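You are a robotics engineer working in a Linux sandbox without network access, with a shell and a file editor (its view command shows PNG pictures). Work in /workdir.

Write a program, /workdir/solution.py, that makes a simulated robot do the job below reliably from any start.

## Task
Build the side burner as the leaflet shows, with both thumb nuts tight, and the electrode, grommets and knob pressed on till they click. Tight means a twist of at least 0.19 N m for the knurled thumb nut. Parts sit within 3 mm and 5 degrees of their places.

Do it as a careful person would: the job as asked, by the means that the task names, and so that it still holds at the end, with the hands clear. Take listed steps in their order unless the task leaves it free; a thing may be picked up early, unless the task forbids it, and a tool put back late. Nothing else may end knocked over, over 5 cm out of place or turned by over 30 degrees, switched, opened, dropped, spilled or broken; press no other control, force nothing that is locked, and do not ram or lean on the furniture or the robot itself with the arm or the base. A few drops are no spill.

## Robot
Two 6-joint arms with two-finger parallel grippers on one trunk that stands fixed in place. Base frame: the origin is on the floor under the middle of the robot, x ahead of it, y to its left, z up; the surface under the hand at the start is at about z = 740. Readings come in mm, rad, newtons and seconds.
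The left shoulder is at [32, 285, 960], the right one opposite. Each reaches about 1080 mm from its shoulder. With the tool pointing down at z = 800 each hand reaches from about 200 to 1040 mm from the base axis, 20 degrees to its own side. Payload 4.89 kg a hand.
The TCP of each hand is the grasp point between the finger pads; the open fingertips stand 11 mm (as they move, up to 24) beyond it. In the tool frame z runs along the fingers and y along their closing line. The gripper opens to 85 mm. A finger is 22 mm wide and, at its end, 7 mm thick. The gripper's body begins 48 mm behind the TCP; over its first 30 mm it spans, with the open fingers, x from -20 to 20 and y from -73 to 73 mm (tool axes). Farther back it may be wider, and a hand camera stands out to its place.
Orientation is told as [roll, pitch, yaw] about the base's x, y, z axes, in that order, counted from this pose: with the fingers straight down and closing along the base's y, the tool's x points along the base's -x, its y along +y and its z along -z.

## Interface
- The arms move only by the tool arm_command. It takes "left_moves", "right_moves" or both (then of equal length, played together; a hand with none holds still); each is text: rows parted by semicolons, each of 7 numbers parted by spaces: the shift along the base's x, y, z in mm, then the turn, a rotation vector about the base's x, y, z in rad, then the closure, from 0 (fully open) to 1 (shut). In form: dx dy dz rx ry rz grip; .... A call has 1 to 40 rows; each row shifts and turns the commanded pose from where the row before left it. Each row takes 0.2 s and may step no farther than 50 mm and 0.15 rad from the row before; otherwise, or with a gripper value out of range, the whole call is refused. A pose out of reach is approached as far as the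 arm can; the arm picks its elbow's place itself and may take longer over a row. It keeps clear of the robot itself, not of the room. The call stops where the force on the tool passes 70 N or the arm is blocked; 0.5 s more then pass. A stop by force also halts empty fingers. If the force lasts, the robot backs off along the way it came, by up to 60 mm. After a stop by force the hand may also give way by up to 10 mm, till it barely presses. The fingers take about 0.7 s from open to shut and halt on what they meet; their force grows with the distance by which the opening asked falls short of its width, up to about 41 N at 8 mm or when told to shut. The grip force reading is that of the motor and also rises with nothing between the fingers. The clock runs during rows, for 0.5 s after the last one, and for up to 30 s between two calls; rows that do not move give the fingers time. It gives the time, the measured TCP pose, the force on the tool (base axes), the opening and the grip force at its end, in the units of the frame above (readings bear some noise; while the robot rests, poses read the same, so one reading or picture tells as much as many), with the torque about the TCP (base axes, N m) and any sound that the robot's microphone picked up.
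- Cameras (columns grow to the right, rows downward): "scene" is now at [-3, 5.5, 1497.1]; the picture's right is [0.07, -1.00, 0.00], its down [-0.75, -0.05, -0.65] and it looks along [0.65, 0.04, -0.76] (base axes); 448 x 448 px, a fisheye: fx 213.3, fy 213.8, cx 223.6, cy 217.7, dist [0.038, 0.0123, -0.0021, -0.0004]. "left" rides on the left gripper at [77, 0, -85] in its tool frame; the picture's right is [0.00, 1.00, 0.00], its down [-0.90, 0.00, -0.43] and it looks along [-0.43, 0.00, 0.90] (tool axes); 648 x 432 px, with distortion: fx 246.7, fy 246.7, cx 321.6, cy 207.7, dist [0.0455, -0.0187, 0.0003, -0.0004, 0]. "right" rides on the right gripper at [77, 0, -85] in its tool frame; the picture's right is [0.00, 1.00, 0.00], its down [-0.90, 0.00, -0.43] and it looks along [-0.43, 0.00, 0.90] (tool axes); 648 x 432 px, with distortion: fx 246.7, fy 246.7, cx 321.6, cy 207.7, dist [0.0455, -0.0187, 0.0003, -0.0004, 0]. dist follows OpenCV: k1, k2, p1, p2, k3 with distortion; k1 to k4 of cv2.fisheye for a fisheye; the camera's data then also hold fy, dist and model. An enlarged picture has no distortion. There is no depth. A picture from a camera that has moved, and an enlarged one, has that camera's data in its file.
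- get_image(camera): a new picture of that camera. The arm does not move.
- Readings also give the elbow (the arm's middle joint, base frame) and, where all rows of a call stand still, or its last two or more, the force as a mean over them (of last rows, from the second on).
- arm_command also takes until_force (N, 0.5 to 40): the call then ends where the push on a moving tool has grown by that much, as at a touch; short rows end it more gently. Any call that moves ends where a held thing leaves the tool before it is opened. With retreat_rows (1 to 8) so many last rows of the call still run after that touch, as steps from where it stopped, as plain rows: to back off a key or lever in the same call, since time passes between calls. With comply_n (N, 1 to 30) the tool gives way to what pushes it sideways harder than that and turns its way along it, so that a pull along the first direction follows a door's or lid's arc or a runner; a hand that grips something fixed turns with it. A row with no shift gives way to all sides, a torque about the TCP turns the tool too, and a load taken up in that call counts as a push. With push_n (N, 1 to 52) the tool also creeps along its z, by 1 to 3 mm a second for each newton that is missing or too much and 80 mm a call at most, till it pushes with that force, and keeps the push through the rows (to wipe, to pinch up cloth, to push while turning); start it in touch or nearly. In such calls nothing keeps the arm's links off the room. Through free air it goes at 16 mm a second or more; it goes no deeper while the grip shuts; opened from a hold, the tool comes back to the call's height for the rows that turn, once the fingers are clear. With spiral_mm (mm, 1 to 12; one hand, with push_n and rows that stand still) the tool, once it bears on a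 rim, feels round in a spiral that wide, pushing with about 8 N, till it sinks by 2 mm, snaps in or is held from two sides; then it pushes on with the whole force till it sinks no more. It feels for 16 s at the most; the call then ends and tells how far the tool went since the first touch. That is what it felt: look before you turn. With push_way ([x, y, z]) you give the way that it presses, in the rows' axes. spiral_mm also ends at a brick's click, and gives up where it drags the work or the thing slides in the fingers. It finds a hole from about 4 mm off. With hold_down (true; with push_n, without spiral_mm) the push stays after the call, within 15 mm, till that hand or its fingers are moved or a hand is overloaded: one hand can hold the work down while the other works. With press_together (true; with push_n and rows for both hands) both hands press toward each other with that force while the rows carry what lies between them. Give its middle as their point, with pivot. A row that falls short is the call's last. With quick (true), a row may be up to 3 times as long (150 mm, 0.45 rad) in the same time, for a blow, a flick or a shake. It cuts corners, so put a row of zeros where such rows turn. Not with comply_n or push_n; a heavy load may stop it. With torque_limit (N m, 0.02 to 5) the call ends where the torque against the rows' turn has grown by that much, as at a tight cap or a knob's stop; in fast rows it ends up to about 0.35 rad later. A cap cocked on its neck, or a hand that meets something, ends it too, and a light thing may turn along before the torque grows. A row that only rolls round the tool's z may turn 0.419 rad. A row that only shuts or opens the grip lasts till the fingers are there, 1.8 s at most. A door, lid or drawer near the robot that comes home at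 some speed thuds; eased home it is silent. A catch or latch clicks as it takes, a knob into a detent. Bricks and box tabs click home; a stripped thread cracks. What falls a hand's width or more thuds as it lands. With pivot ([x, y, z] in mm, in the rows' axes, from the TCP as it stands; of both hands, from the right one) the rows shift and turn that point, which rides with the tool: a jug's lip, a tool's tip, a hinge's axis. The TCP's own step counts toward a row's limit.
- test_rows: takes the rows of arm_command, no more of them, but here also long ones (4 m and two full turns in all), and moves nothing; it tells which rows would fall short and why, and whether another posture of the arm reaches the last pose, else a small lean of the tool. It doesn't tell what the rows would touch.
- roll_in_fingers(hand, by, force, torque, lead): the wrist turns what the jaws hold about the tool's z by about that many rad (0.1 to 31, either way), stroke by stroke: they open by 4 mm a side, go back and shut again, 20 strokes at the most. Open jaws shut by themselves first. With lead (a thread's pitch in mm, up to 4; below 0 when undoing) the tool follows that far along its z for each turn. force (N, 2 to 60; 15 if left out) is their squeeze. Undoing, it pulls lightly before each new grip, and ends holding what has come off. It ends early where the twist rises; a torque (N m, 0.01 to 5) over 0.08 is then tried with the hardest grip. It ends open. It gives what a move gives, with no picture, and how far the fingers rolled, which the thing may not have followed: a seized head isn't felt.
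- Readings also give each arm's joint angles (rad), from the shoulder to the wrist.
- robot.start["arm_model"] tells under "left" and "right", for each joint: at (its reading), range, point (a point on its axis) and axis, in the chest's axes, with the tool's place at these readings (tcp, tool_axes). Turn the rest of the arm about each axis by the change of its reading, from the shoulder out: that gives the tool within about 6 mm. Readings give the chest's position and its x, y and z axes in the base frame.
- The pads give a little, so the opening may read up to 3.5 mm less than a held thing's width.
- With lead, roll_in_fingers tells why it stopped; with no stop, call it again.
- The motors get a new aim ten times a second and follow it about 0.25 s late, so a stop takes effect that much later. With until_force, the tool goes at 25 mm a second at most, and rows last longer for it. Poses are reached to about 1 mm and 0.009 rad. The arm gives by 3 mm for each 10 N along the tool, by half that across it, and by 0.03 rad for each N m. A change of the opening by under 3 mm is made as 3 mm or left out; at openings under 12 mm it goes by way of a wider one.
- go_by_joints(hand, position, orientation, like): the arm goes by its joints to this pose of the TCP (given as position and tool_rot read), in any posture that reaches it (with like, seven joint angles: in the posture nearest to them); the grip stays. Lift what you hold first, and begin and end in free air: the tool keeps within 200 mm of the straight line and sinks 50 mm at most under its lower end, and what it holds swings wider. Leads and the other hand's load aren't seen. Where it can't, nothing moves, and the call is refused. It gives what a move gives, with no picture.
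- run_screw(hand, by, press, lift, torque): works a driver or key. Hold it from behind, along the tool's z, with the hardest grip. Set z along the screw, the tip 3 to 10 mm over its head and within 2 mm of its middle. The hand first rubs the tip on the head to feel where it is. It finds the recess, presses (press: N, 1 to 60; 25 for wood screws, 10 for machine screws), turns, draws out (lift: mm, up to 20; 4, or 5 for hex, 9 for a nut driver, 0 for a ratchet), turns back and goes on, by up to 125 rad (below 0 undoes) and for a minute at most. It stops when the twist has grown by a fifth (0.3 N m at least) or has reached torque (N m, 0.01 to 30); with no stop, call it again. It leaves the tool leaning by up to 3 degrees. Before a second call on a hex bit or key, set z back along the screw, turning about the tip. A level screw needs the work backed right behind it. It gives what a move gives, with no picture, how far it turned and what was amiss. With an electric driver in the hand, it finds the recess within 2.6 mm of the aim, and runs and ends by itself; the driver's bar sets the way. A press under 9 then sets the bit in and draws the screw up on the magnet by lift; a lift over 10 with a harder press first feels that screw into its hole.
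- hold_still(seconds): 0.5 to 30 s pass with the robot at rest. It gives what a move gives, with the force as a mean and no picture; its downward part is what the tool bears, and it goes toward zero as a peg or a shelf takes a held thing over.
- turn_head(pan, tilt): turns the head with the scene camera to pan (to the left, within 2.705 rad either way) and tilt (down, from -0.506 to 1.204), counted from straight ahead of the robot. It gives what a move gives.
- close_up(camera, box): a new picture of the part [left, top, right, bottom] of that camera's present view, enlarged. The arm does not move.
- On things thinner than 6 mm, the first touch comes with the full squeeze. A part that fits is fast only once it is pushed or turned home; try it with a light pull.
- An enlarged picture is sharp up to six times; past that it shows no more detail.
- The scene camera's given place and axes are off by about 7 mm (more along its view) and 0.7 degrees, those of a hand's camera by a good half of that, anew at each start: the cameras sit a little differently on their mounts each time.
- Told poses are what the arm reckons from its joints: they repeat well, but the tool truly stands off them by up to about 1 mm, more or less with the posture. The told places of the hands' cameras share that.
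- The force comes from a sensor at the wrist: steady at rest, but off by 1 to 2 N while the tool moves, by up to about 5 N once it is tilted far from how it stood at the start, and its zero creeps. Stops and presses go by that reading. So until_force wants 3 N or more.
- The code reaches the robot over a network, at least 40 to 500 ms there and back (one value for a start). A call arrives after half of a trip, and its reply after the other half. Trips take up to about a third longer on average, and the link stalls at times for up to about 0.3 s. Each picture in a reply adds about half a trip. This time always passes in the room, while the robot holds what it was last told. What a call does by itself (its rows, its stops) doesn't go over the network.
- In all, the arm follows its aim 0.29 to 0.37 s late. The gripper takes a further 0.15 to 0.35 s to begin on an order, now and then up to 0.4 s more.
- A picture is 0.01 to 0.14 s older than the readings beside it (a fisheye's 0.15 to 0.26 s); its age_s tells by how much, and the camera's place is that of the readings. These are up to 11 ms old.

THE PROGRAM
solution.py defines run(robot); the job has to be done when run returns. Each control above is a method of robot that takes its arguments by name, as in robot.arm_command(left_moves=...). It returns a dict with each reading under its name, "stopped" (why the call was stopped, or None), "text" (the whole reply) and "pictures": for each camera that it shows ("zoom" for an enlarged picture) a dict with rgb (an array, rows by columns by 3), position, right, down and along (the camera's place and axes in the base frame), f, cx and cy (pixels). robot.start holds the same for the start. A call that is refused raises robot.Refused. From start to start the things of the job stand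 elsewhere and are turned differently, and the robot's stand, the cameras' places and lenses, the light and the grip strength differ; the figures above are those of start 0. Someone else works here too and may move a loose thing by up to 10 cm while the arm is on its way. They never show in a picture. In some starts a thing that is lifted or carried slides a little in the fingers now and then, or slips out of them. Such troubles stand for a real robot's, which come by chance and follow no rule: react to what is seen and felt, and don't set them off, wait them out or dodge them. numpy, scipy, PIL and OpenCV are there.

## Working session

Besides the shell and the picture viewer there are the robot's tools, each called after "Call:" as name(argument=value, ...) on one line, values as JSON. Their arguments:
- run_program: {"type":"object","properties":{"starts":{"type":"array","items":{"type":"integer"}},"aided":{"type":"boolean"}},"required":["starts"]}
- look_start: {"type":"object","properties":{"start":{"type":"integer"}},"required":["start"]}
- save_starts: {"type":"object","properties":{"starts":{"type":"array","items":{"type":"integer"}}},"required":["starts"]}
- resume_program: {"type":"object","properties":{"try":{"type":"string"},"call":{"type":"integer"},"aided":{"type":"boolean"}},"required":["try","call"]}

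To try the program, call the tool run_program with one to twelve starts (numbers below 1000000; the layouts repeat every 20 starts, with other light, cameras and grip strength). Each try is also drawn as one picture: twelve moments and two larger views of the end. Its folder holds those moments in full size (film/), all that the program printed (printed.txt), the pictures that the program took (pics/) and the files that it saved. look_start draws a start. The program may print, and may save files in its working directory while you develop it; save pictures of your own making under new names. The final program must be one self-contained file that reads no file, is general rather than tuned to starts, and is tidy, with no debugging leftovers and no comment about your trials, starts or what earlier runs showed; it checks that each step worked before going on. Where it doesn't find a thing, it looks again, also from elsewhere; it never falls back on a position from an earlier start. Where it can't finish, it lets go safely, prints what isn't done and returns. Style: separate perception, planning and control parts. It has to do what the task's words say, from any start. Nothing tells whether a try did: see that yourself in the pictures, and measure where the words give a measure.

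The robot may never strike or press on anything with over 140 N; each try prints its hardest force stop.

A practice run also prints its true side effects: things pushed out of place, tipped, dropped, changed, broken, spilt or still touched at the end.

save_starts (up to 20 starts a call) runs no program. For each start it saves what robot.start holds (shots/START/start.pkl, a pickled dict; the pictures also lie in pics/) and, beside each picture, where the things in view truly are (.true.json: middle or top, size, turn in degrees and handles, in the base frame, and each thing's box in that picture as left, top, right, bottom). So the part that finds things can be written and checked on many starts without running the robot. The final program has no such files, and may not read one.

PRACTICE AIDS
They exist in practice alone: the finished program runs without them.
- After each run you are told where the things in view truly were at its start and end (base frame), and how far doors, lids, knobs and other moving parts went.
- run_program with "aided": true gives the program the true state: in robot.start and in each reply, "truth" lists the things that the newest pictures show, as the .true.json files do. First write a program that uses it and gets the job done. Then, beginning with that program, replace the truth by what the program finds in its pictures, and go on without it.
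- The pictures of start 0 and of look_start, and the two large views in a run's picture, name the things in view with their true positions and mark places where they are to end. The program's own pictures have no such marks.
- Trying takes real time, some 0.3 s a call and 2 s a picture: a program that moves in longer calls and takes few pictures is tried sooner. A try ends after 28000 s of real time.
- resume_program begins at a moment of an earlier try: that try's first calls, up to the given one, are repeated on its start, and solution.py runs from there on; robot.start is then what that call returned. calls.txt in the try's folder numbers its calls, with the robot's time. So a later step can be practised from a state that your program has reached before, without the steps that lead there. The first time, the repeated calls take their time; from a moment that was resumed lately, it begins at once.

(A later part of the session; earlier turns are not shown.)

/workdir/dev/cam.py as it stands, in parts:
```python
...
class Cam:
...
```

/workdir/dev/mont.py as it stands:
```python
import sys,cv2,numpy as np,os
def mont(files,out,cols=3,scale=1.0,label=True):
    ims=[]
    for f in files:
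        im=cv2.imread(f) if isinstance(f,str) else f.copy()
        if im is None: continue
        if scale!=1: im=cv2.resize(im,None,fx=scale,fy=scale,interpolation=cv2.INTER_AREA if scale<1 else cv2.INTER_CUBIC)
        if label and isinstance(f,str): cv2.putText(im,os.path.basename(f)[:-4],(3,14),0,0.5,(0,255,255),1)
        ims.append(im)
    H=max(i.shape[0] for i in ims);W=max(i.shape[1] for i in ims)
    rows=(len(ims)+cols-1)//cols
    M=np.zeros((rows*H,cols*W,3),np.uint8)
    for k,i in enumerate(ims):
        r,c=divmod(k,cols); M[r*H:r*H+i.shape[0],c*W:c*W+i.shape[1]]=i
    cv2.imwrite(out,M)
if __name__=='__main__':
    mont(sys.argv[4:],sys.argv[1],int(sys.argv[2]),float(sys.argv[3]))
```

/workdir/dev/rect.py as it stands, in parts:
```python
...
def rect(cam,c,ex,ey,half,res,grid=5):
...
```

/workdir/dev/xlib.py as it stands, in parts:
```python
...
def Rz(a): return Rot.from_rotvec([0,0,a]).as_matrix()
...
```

View /workdir/pics/m.png

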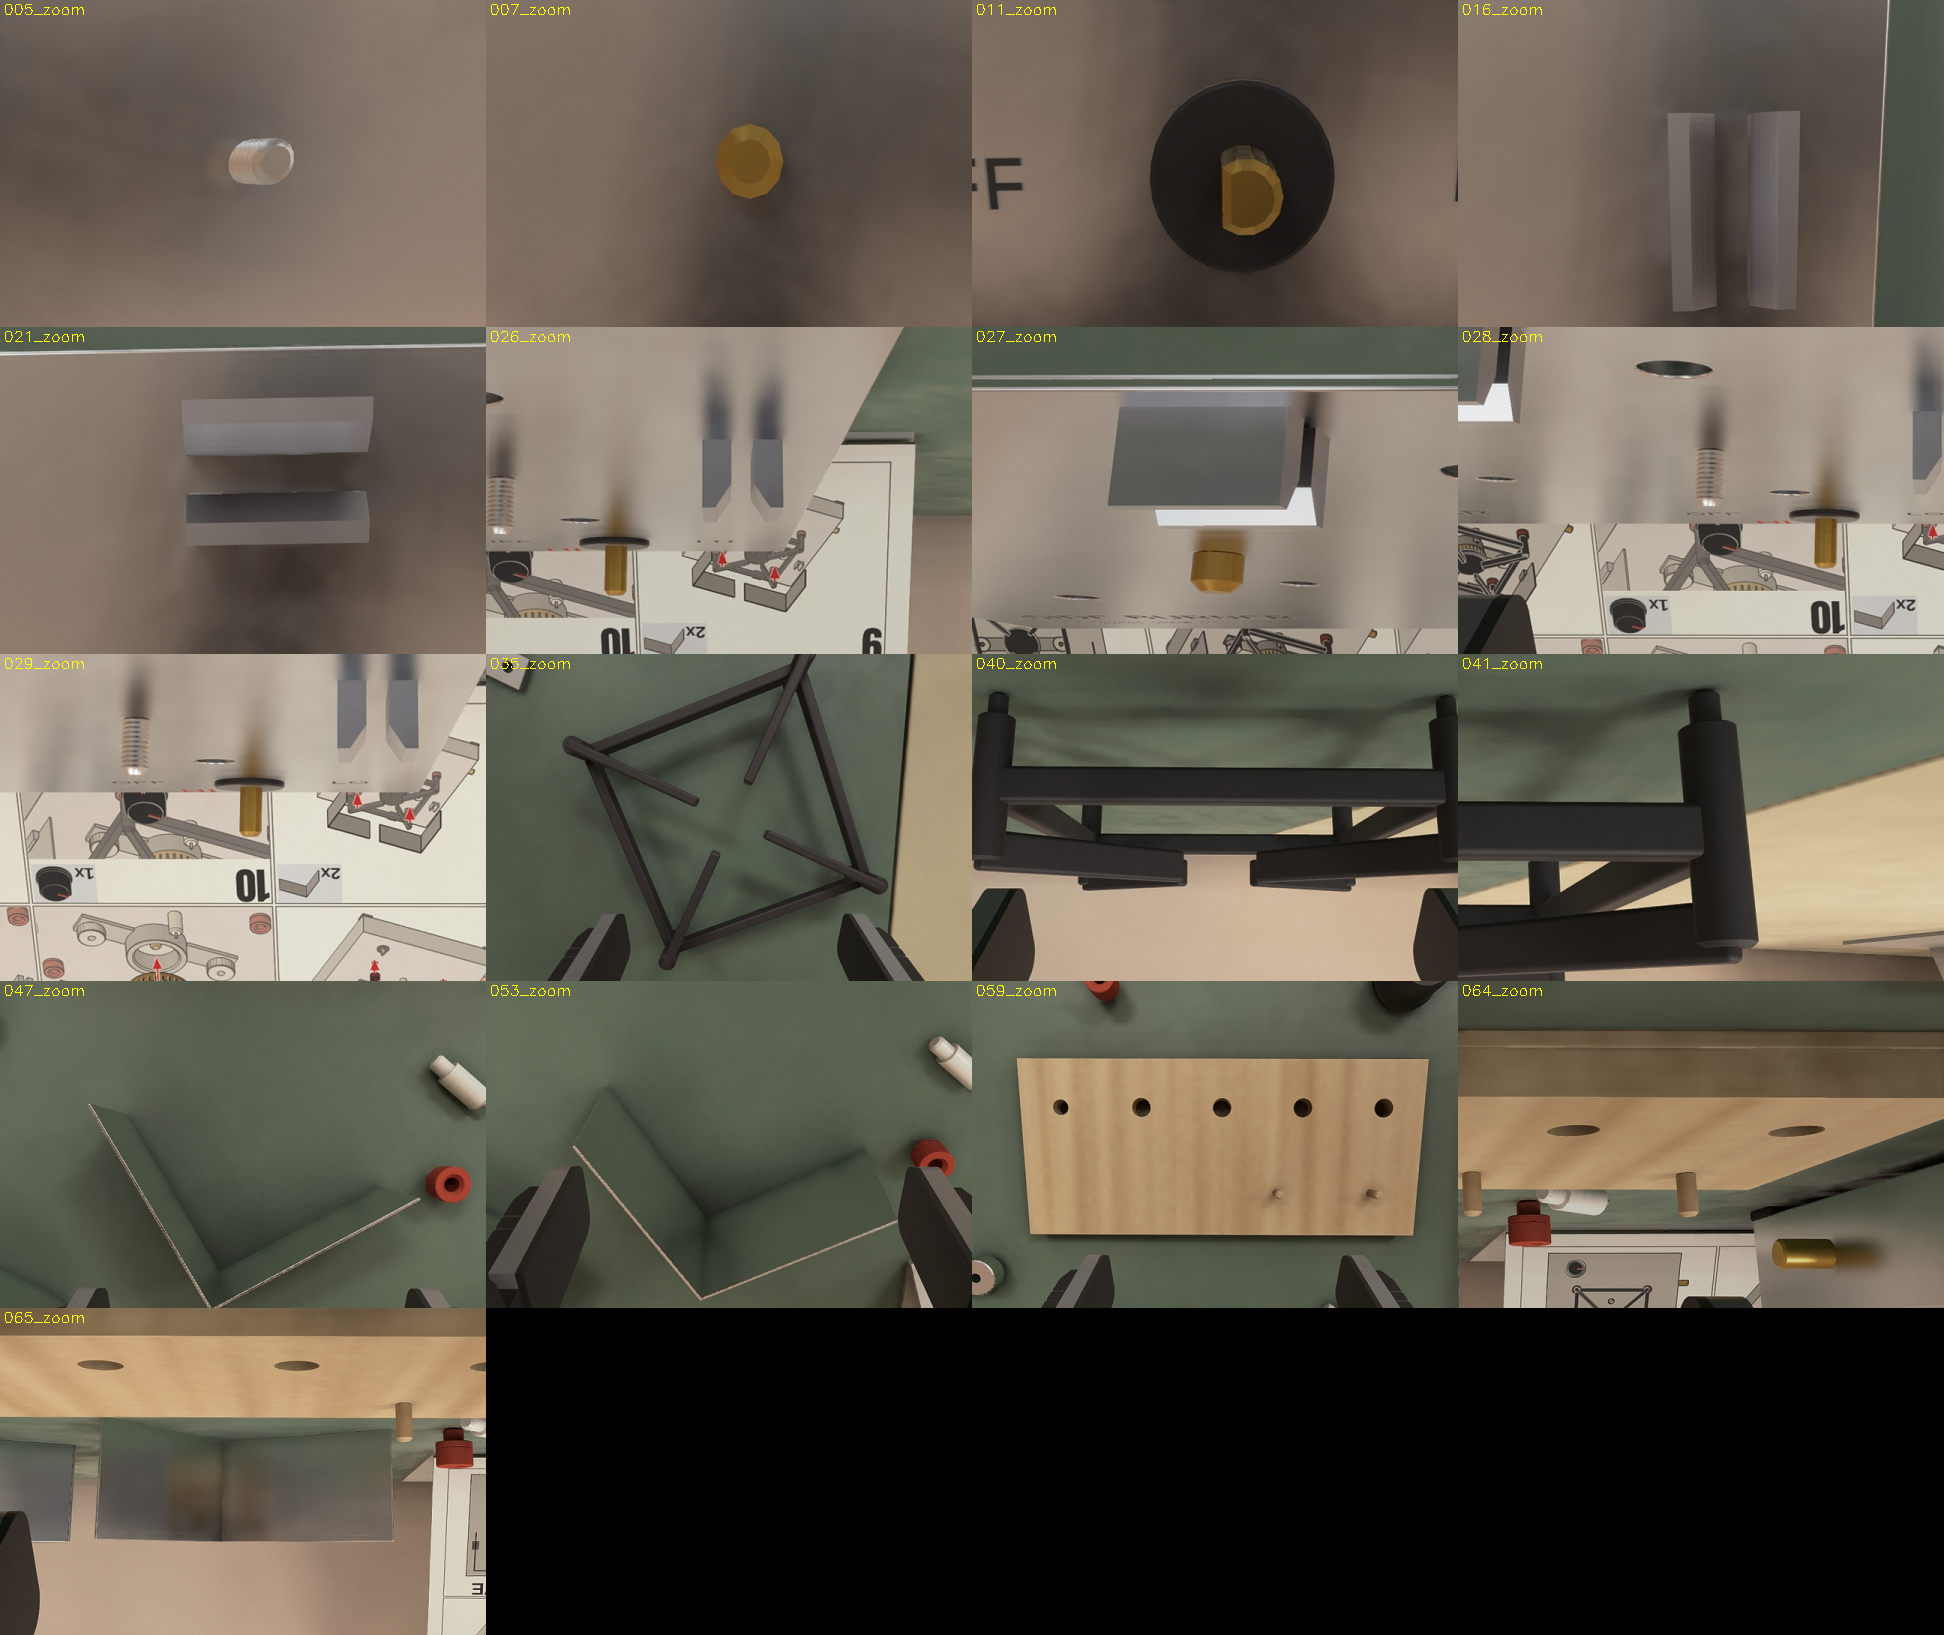

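```bash
cd /workdir/dev; cat > r2.py <<'EOF'
from rect import *
from xlib import Rz
log=pickle.load(open('../runs/009_start0/log.pkl','rb'))
fix=np.array([-2.714,-.35,-.158,-.0012,.0058,-.0002])
L={}
for tag,c,st,p in log: L.setdefault(tag,Cam(p,fix if c=='left' else None))
O=np.array([708.2,107.78,789.93]); Rp=Rz(np.radians(91.1))
pan=lambda u,v,z=0: O+Rp@[u,v,z]
U,V,Z=Rp.T
out=[rect(L['top'],pan(0,0,0),U,V,150,150/320,20),
 rect(L['stem_top'],pan(75,-115,2),U,V,16,16/320,2),
 rect(L['clipR_top'],pan(112,35,13),U,V,20,20/320,2),
 rect(L['clipB_top'],pan(45,95,13),U,V,20,20/320,2),
 rect(L['clipR_side'],pan(112,41,0),U,Z,20,20/320,2),
 rect(L['stud_side'],pan(62,0,0),U,Z,20,20/320,2)]
mont(out,'../pics/m.png',3)
c=np.array([800,562,740.]); Rs=Rz(np.radians(111)); a,b,_=Rs.T
cg=np.array([815,-229,740.]); Rg=Rz(np.radians(-151))
out=[rect(L['support_top'],c+[0,0,55],a,b,90,90/320,10),
 rect(L['support_top'],c+[0,0,32],a,b,90,90/320,10),
 rect(L['support_leg'],c+b*70+a*55+[0,0,28],-a,Z,32,32/320,4),
 rect(L['stem_side'],pan(75,-115,0),U,Z,20,20/320,2),
 rect(L['guard_top'],cg+[0,0,55],Rg[:,0],Rg[:,1],64,64/320,10),
 rect(L['board'],[659,-211,754],np.array([0,-1.,0]),np.array([1.,0,0]),128,128/320,10)]
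mont(out,'../pics/m2.png',3)
EOF
python3 r2.py
```

```text
(no output)
```

View /workdir/pics/m.png

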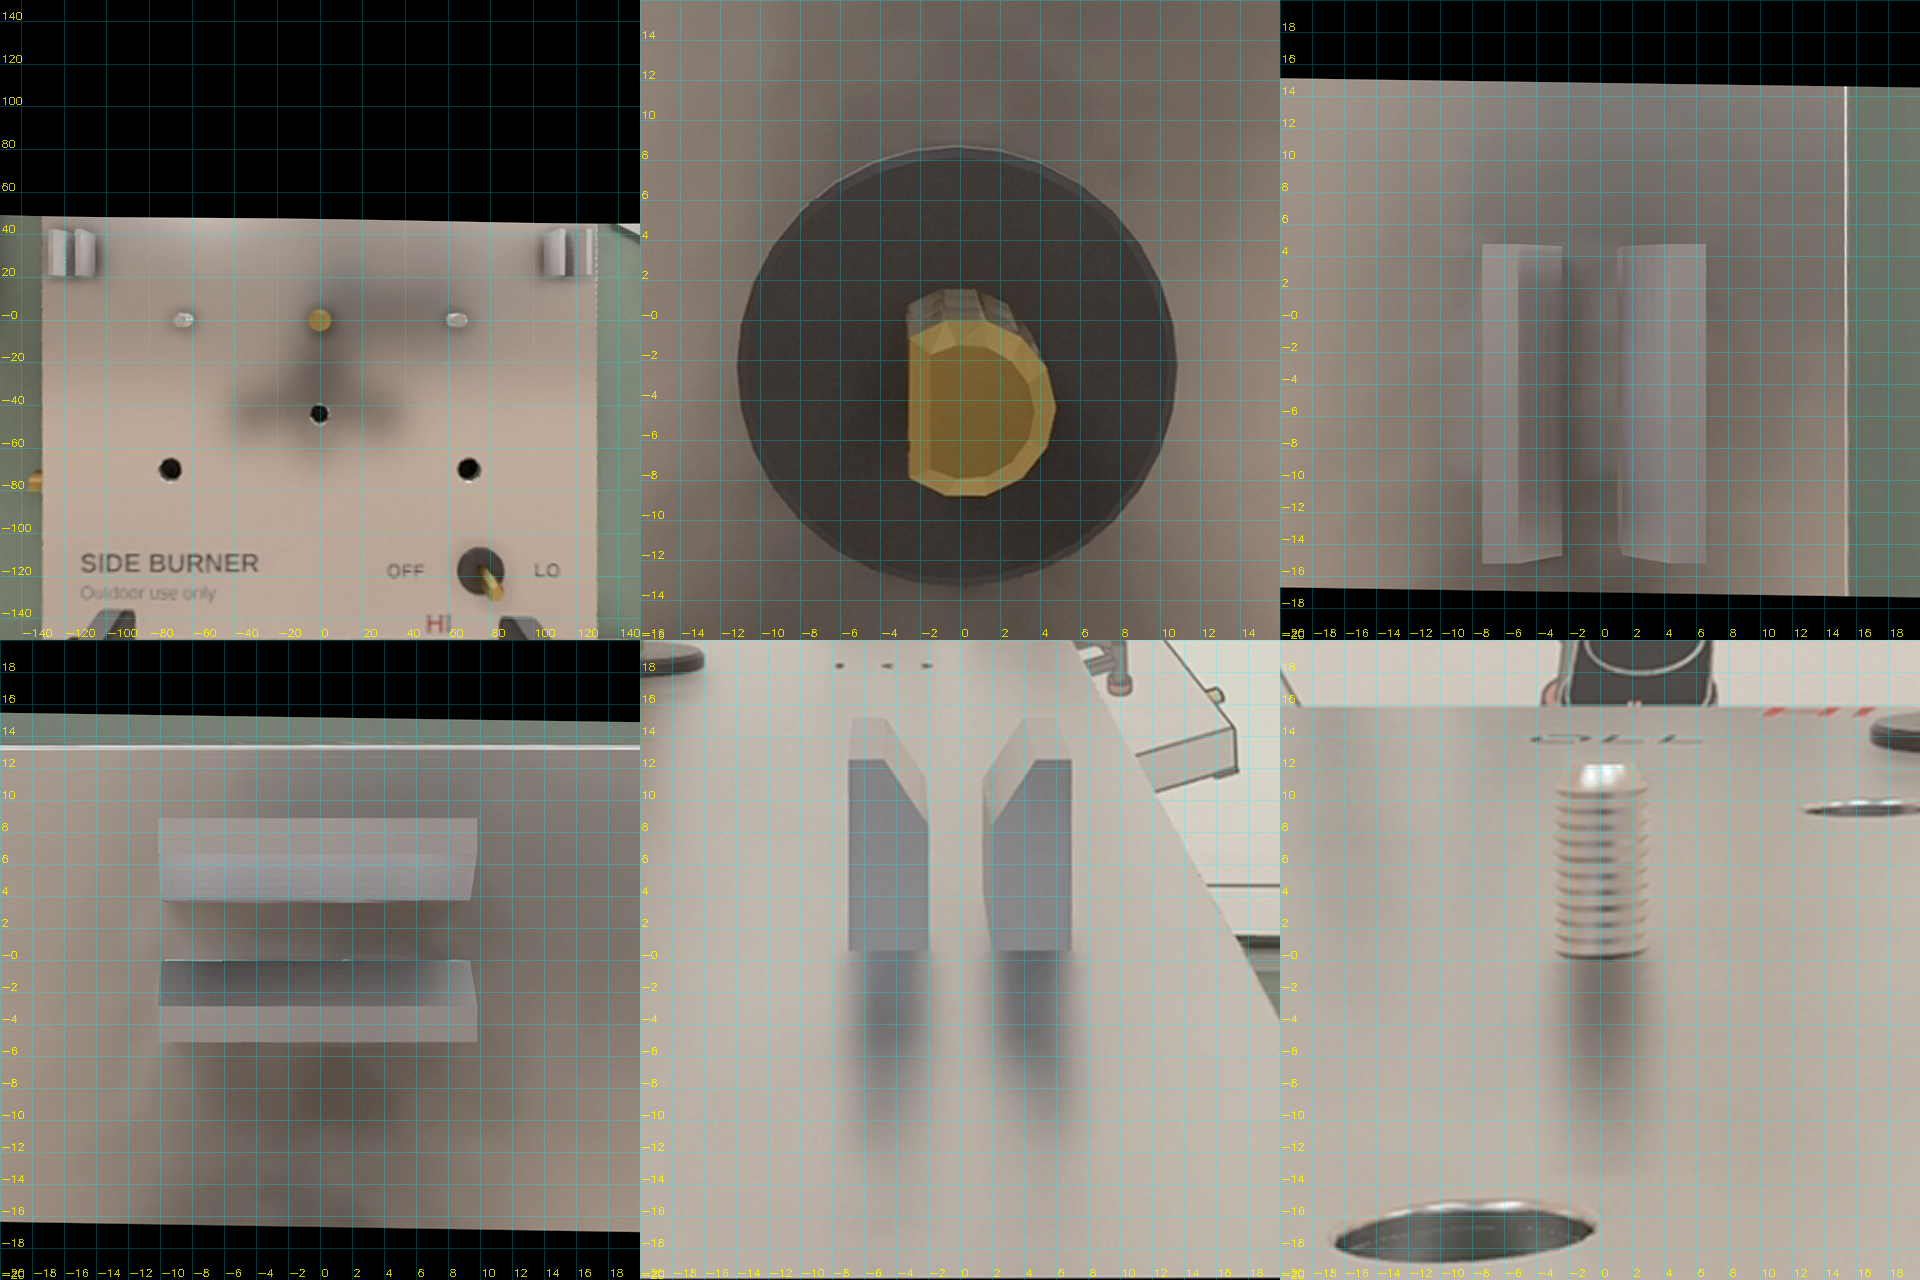

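View /workdir/pics/m2.png

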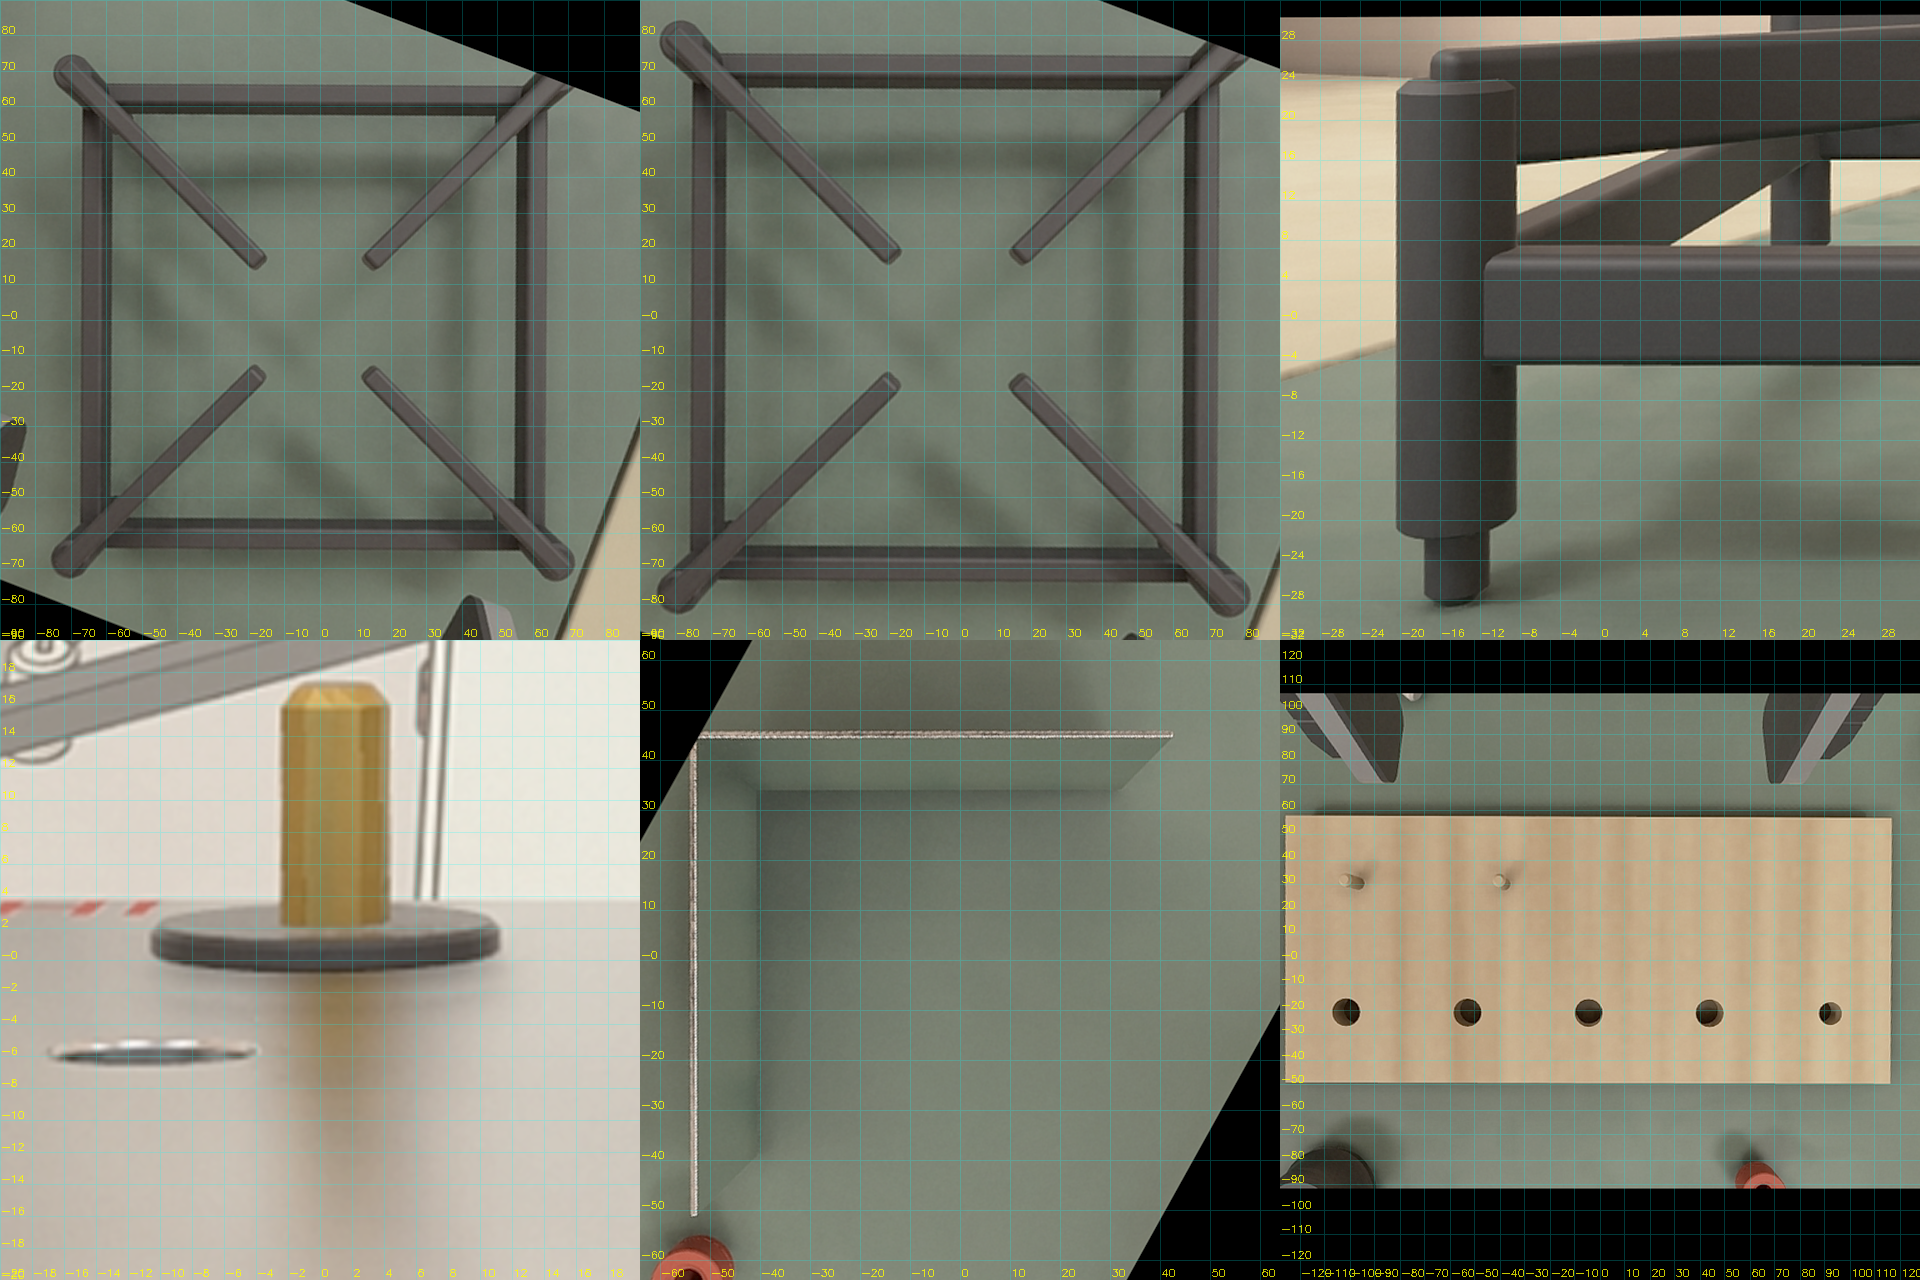

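```bash
mkdir -p /workdir/dev/src && cd /workdir/dev/src && cat > 00_base.py <<'EOF'
"""Builds the side burner as its leaflet shows.

Lengths are in mm, angles in rad, forces in N, all in the robot's base frame unless said otherwise.
The file has four parts: the things' shapes, perception, planning and control; the job comes last.
"""
import itertools
import math
from dataclasses import dataclass, field

import cv2
import numpy as np
from scipy.optimize import least_squares
from scipy.spatial.transform import Rotation

# ======================================================================================
# Geometry
# ======================================================================================

EX, EY, UP = np.eye(3)
TOOL_DOWN = np.diag([-1.0, 1.0, -1.0])


def vec(*values):
    return np.array(values, float)


def norm(v):
    return float(np.linalg.norm(v))


def unit(v):
    v = np.asarray(v, float)
    return v / np.maximum(np.linalg.norm(v, axis=-1, keepdims=True), 1e-12)


def turn(rotvec):
    return cv2.Rodrigues(np.asarray(rotvec, float))[0]


def turn_of(matrix):
    return Rotation.from_matrix(matrix).as_rotvec()


def spin(angle):
    return turn(UP * angle)


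def heading(angle):
    return vec(math.cos(angle), math.sin(angle), 0)


def bearing(v):
    return math.atan2(v[1], v[0])


def wrap(angle, period=2 * math.pi):
    return (angle + period / 2) % period - period / 2


def swing(a, b):
    """The rotation vector that takes the unit vector a to b by the shortest way."""
    axis = np.cross(a, b)
    if norm(axis) < 1e-9:
        return np.zeros(3) if a @ b > 0 else math.pi * unit(np.cross(a, EX + 0.1 * EY))
    return unit(axis) * math.atan2(norm(axis), a @ b)


class Pose:
    """A rigid transform: the place p and the axes R of a frame."""

    def __init__(self, p=(0, 0, 0), R=None):
        self.p = np.array(p, float)
        self.R = np.eye(3) if R is None else np.array(R, float)

    def __call__(self, points):
        return np.asarray(points, float) @ self.R.T + self.p

    def __matmul__(self, other):
        return Pose(self(other.p), self.R @ other.R)

    def local(self, points):
        return (np.asarray(points, float) - self.p) @ self.R

    def inverse(self):
        return Pose(-self.p @ self.R, self.R.T)

    def shifted(self, shift):
        return Pose(self.p + shift, self.R)

    def nudged(self, twist):
        """Shifted by twist[:3] and turned about its own origin by twist[3:]."""
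        return Pose(self.p + twist[:3], turn(twist[3:]) @ self.R)

    @property
    def axis(self):
        return self.R[:, 2]

    @property
    def yaw(self):
        return bearing(self.R[:, 0])

    @property
    def tilt(self):
        return math.acos(np.clip(self.R[2, 2], -1, 1))


def tool_axes(yaw, lean=(0, 0, 0)):
    """The tool's axes: fingers down, turned by yaw, then leant by a level rotation vector."""
    return turn(lean) @ spin(yaw) @ TOOL_DOWN


def yaw_and_lean(R):
    lean = swing(-UP, R[:, 2])
    return bearing((turn(-lean) @ R @ TOOL_DOWN)[:, 0]), lean

EOF
cd /workdir/dev; cat > r3.py <<'EOF'
from rect import *
log=pickle.load(open('../runs/008_start0/log.pkl','rb'))
out=[]
for tag,c,st,p in log:
    if tag in('base_side','base_side2','base_under'):
        cam=Cam(p); P=np.array(st['left_position'])+[0,0,20]
        out.append(rect(cam,P,np.array([1.,0,0]),np.array([0,0,1.]),90,90/320,grid=10))
    if tag=='base_own':
        cam=Cam(p,np.array([-2.714,-.35,-.158,-.0012,.0058,-.0002])); P=np.array(st['left_position'])+[0,0,-24.4]
        out.append(rect(cam,P,np.array([1.,0,0]),np.array([0,1.,0]),80,80/320,grid=10))
        out.append(rect(cam,P+[0,-62,0],np.array([1.,0,0]),np.array([0,1.,0]),16,16/320,grid=2))
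        out.append(rect(cam,P+[0,0,18],np.array([1.,0,0]),np.array([0,1.,0]),32,32/320,grid=4))
mont(out,'../pics/m.png',3)
EOF
python3 r3.py
```

```text
(no output)
```

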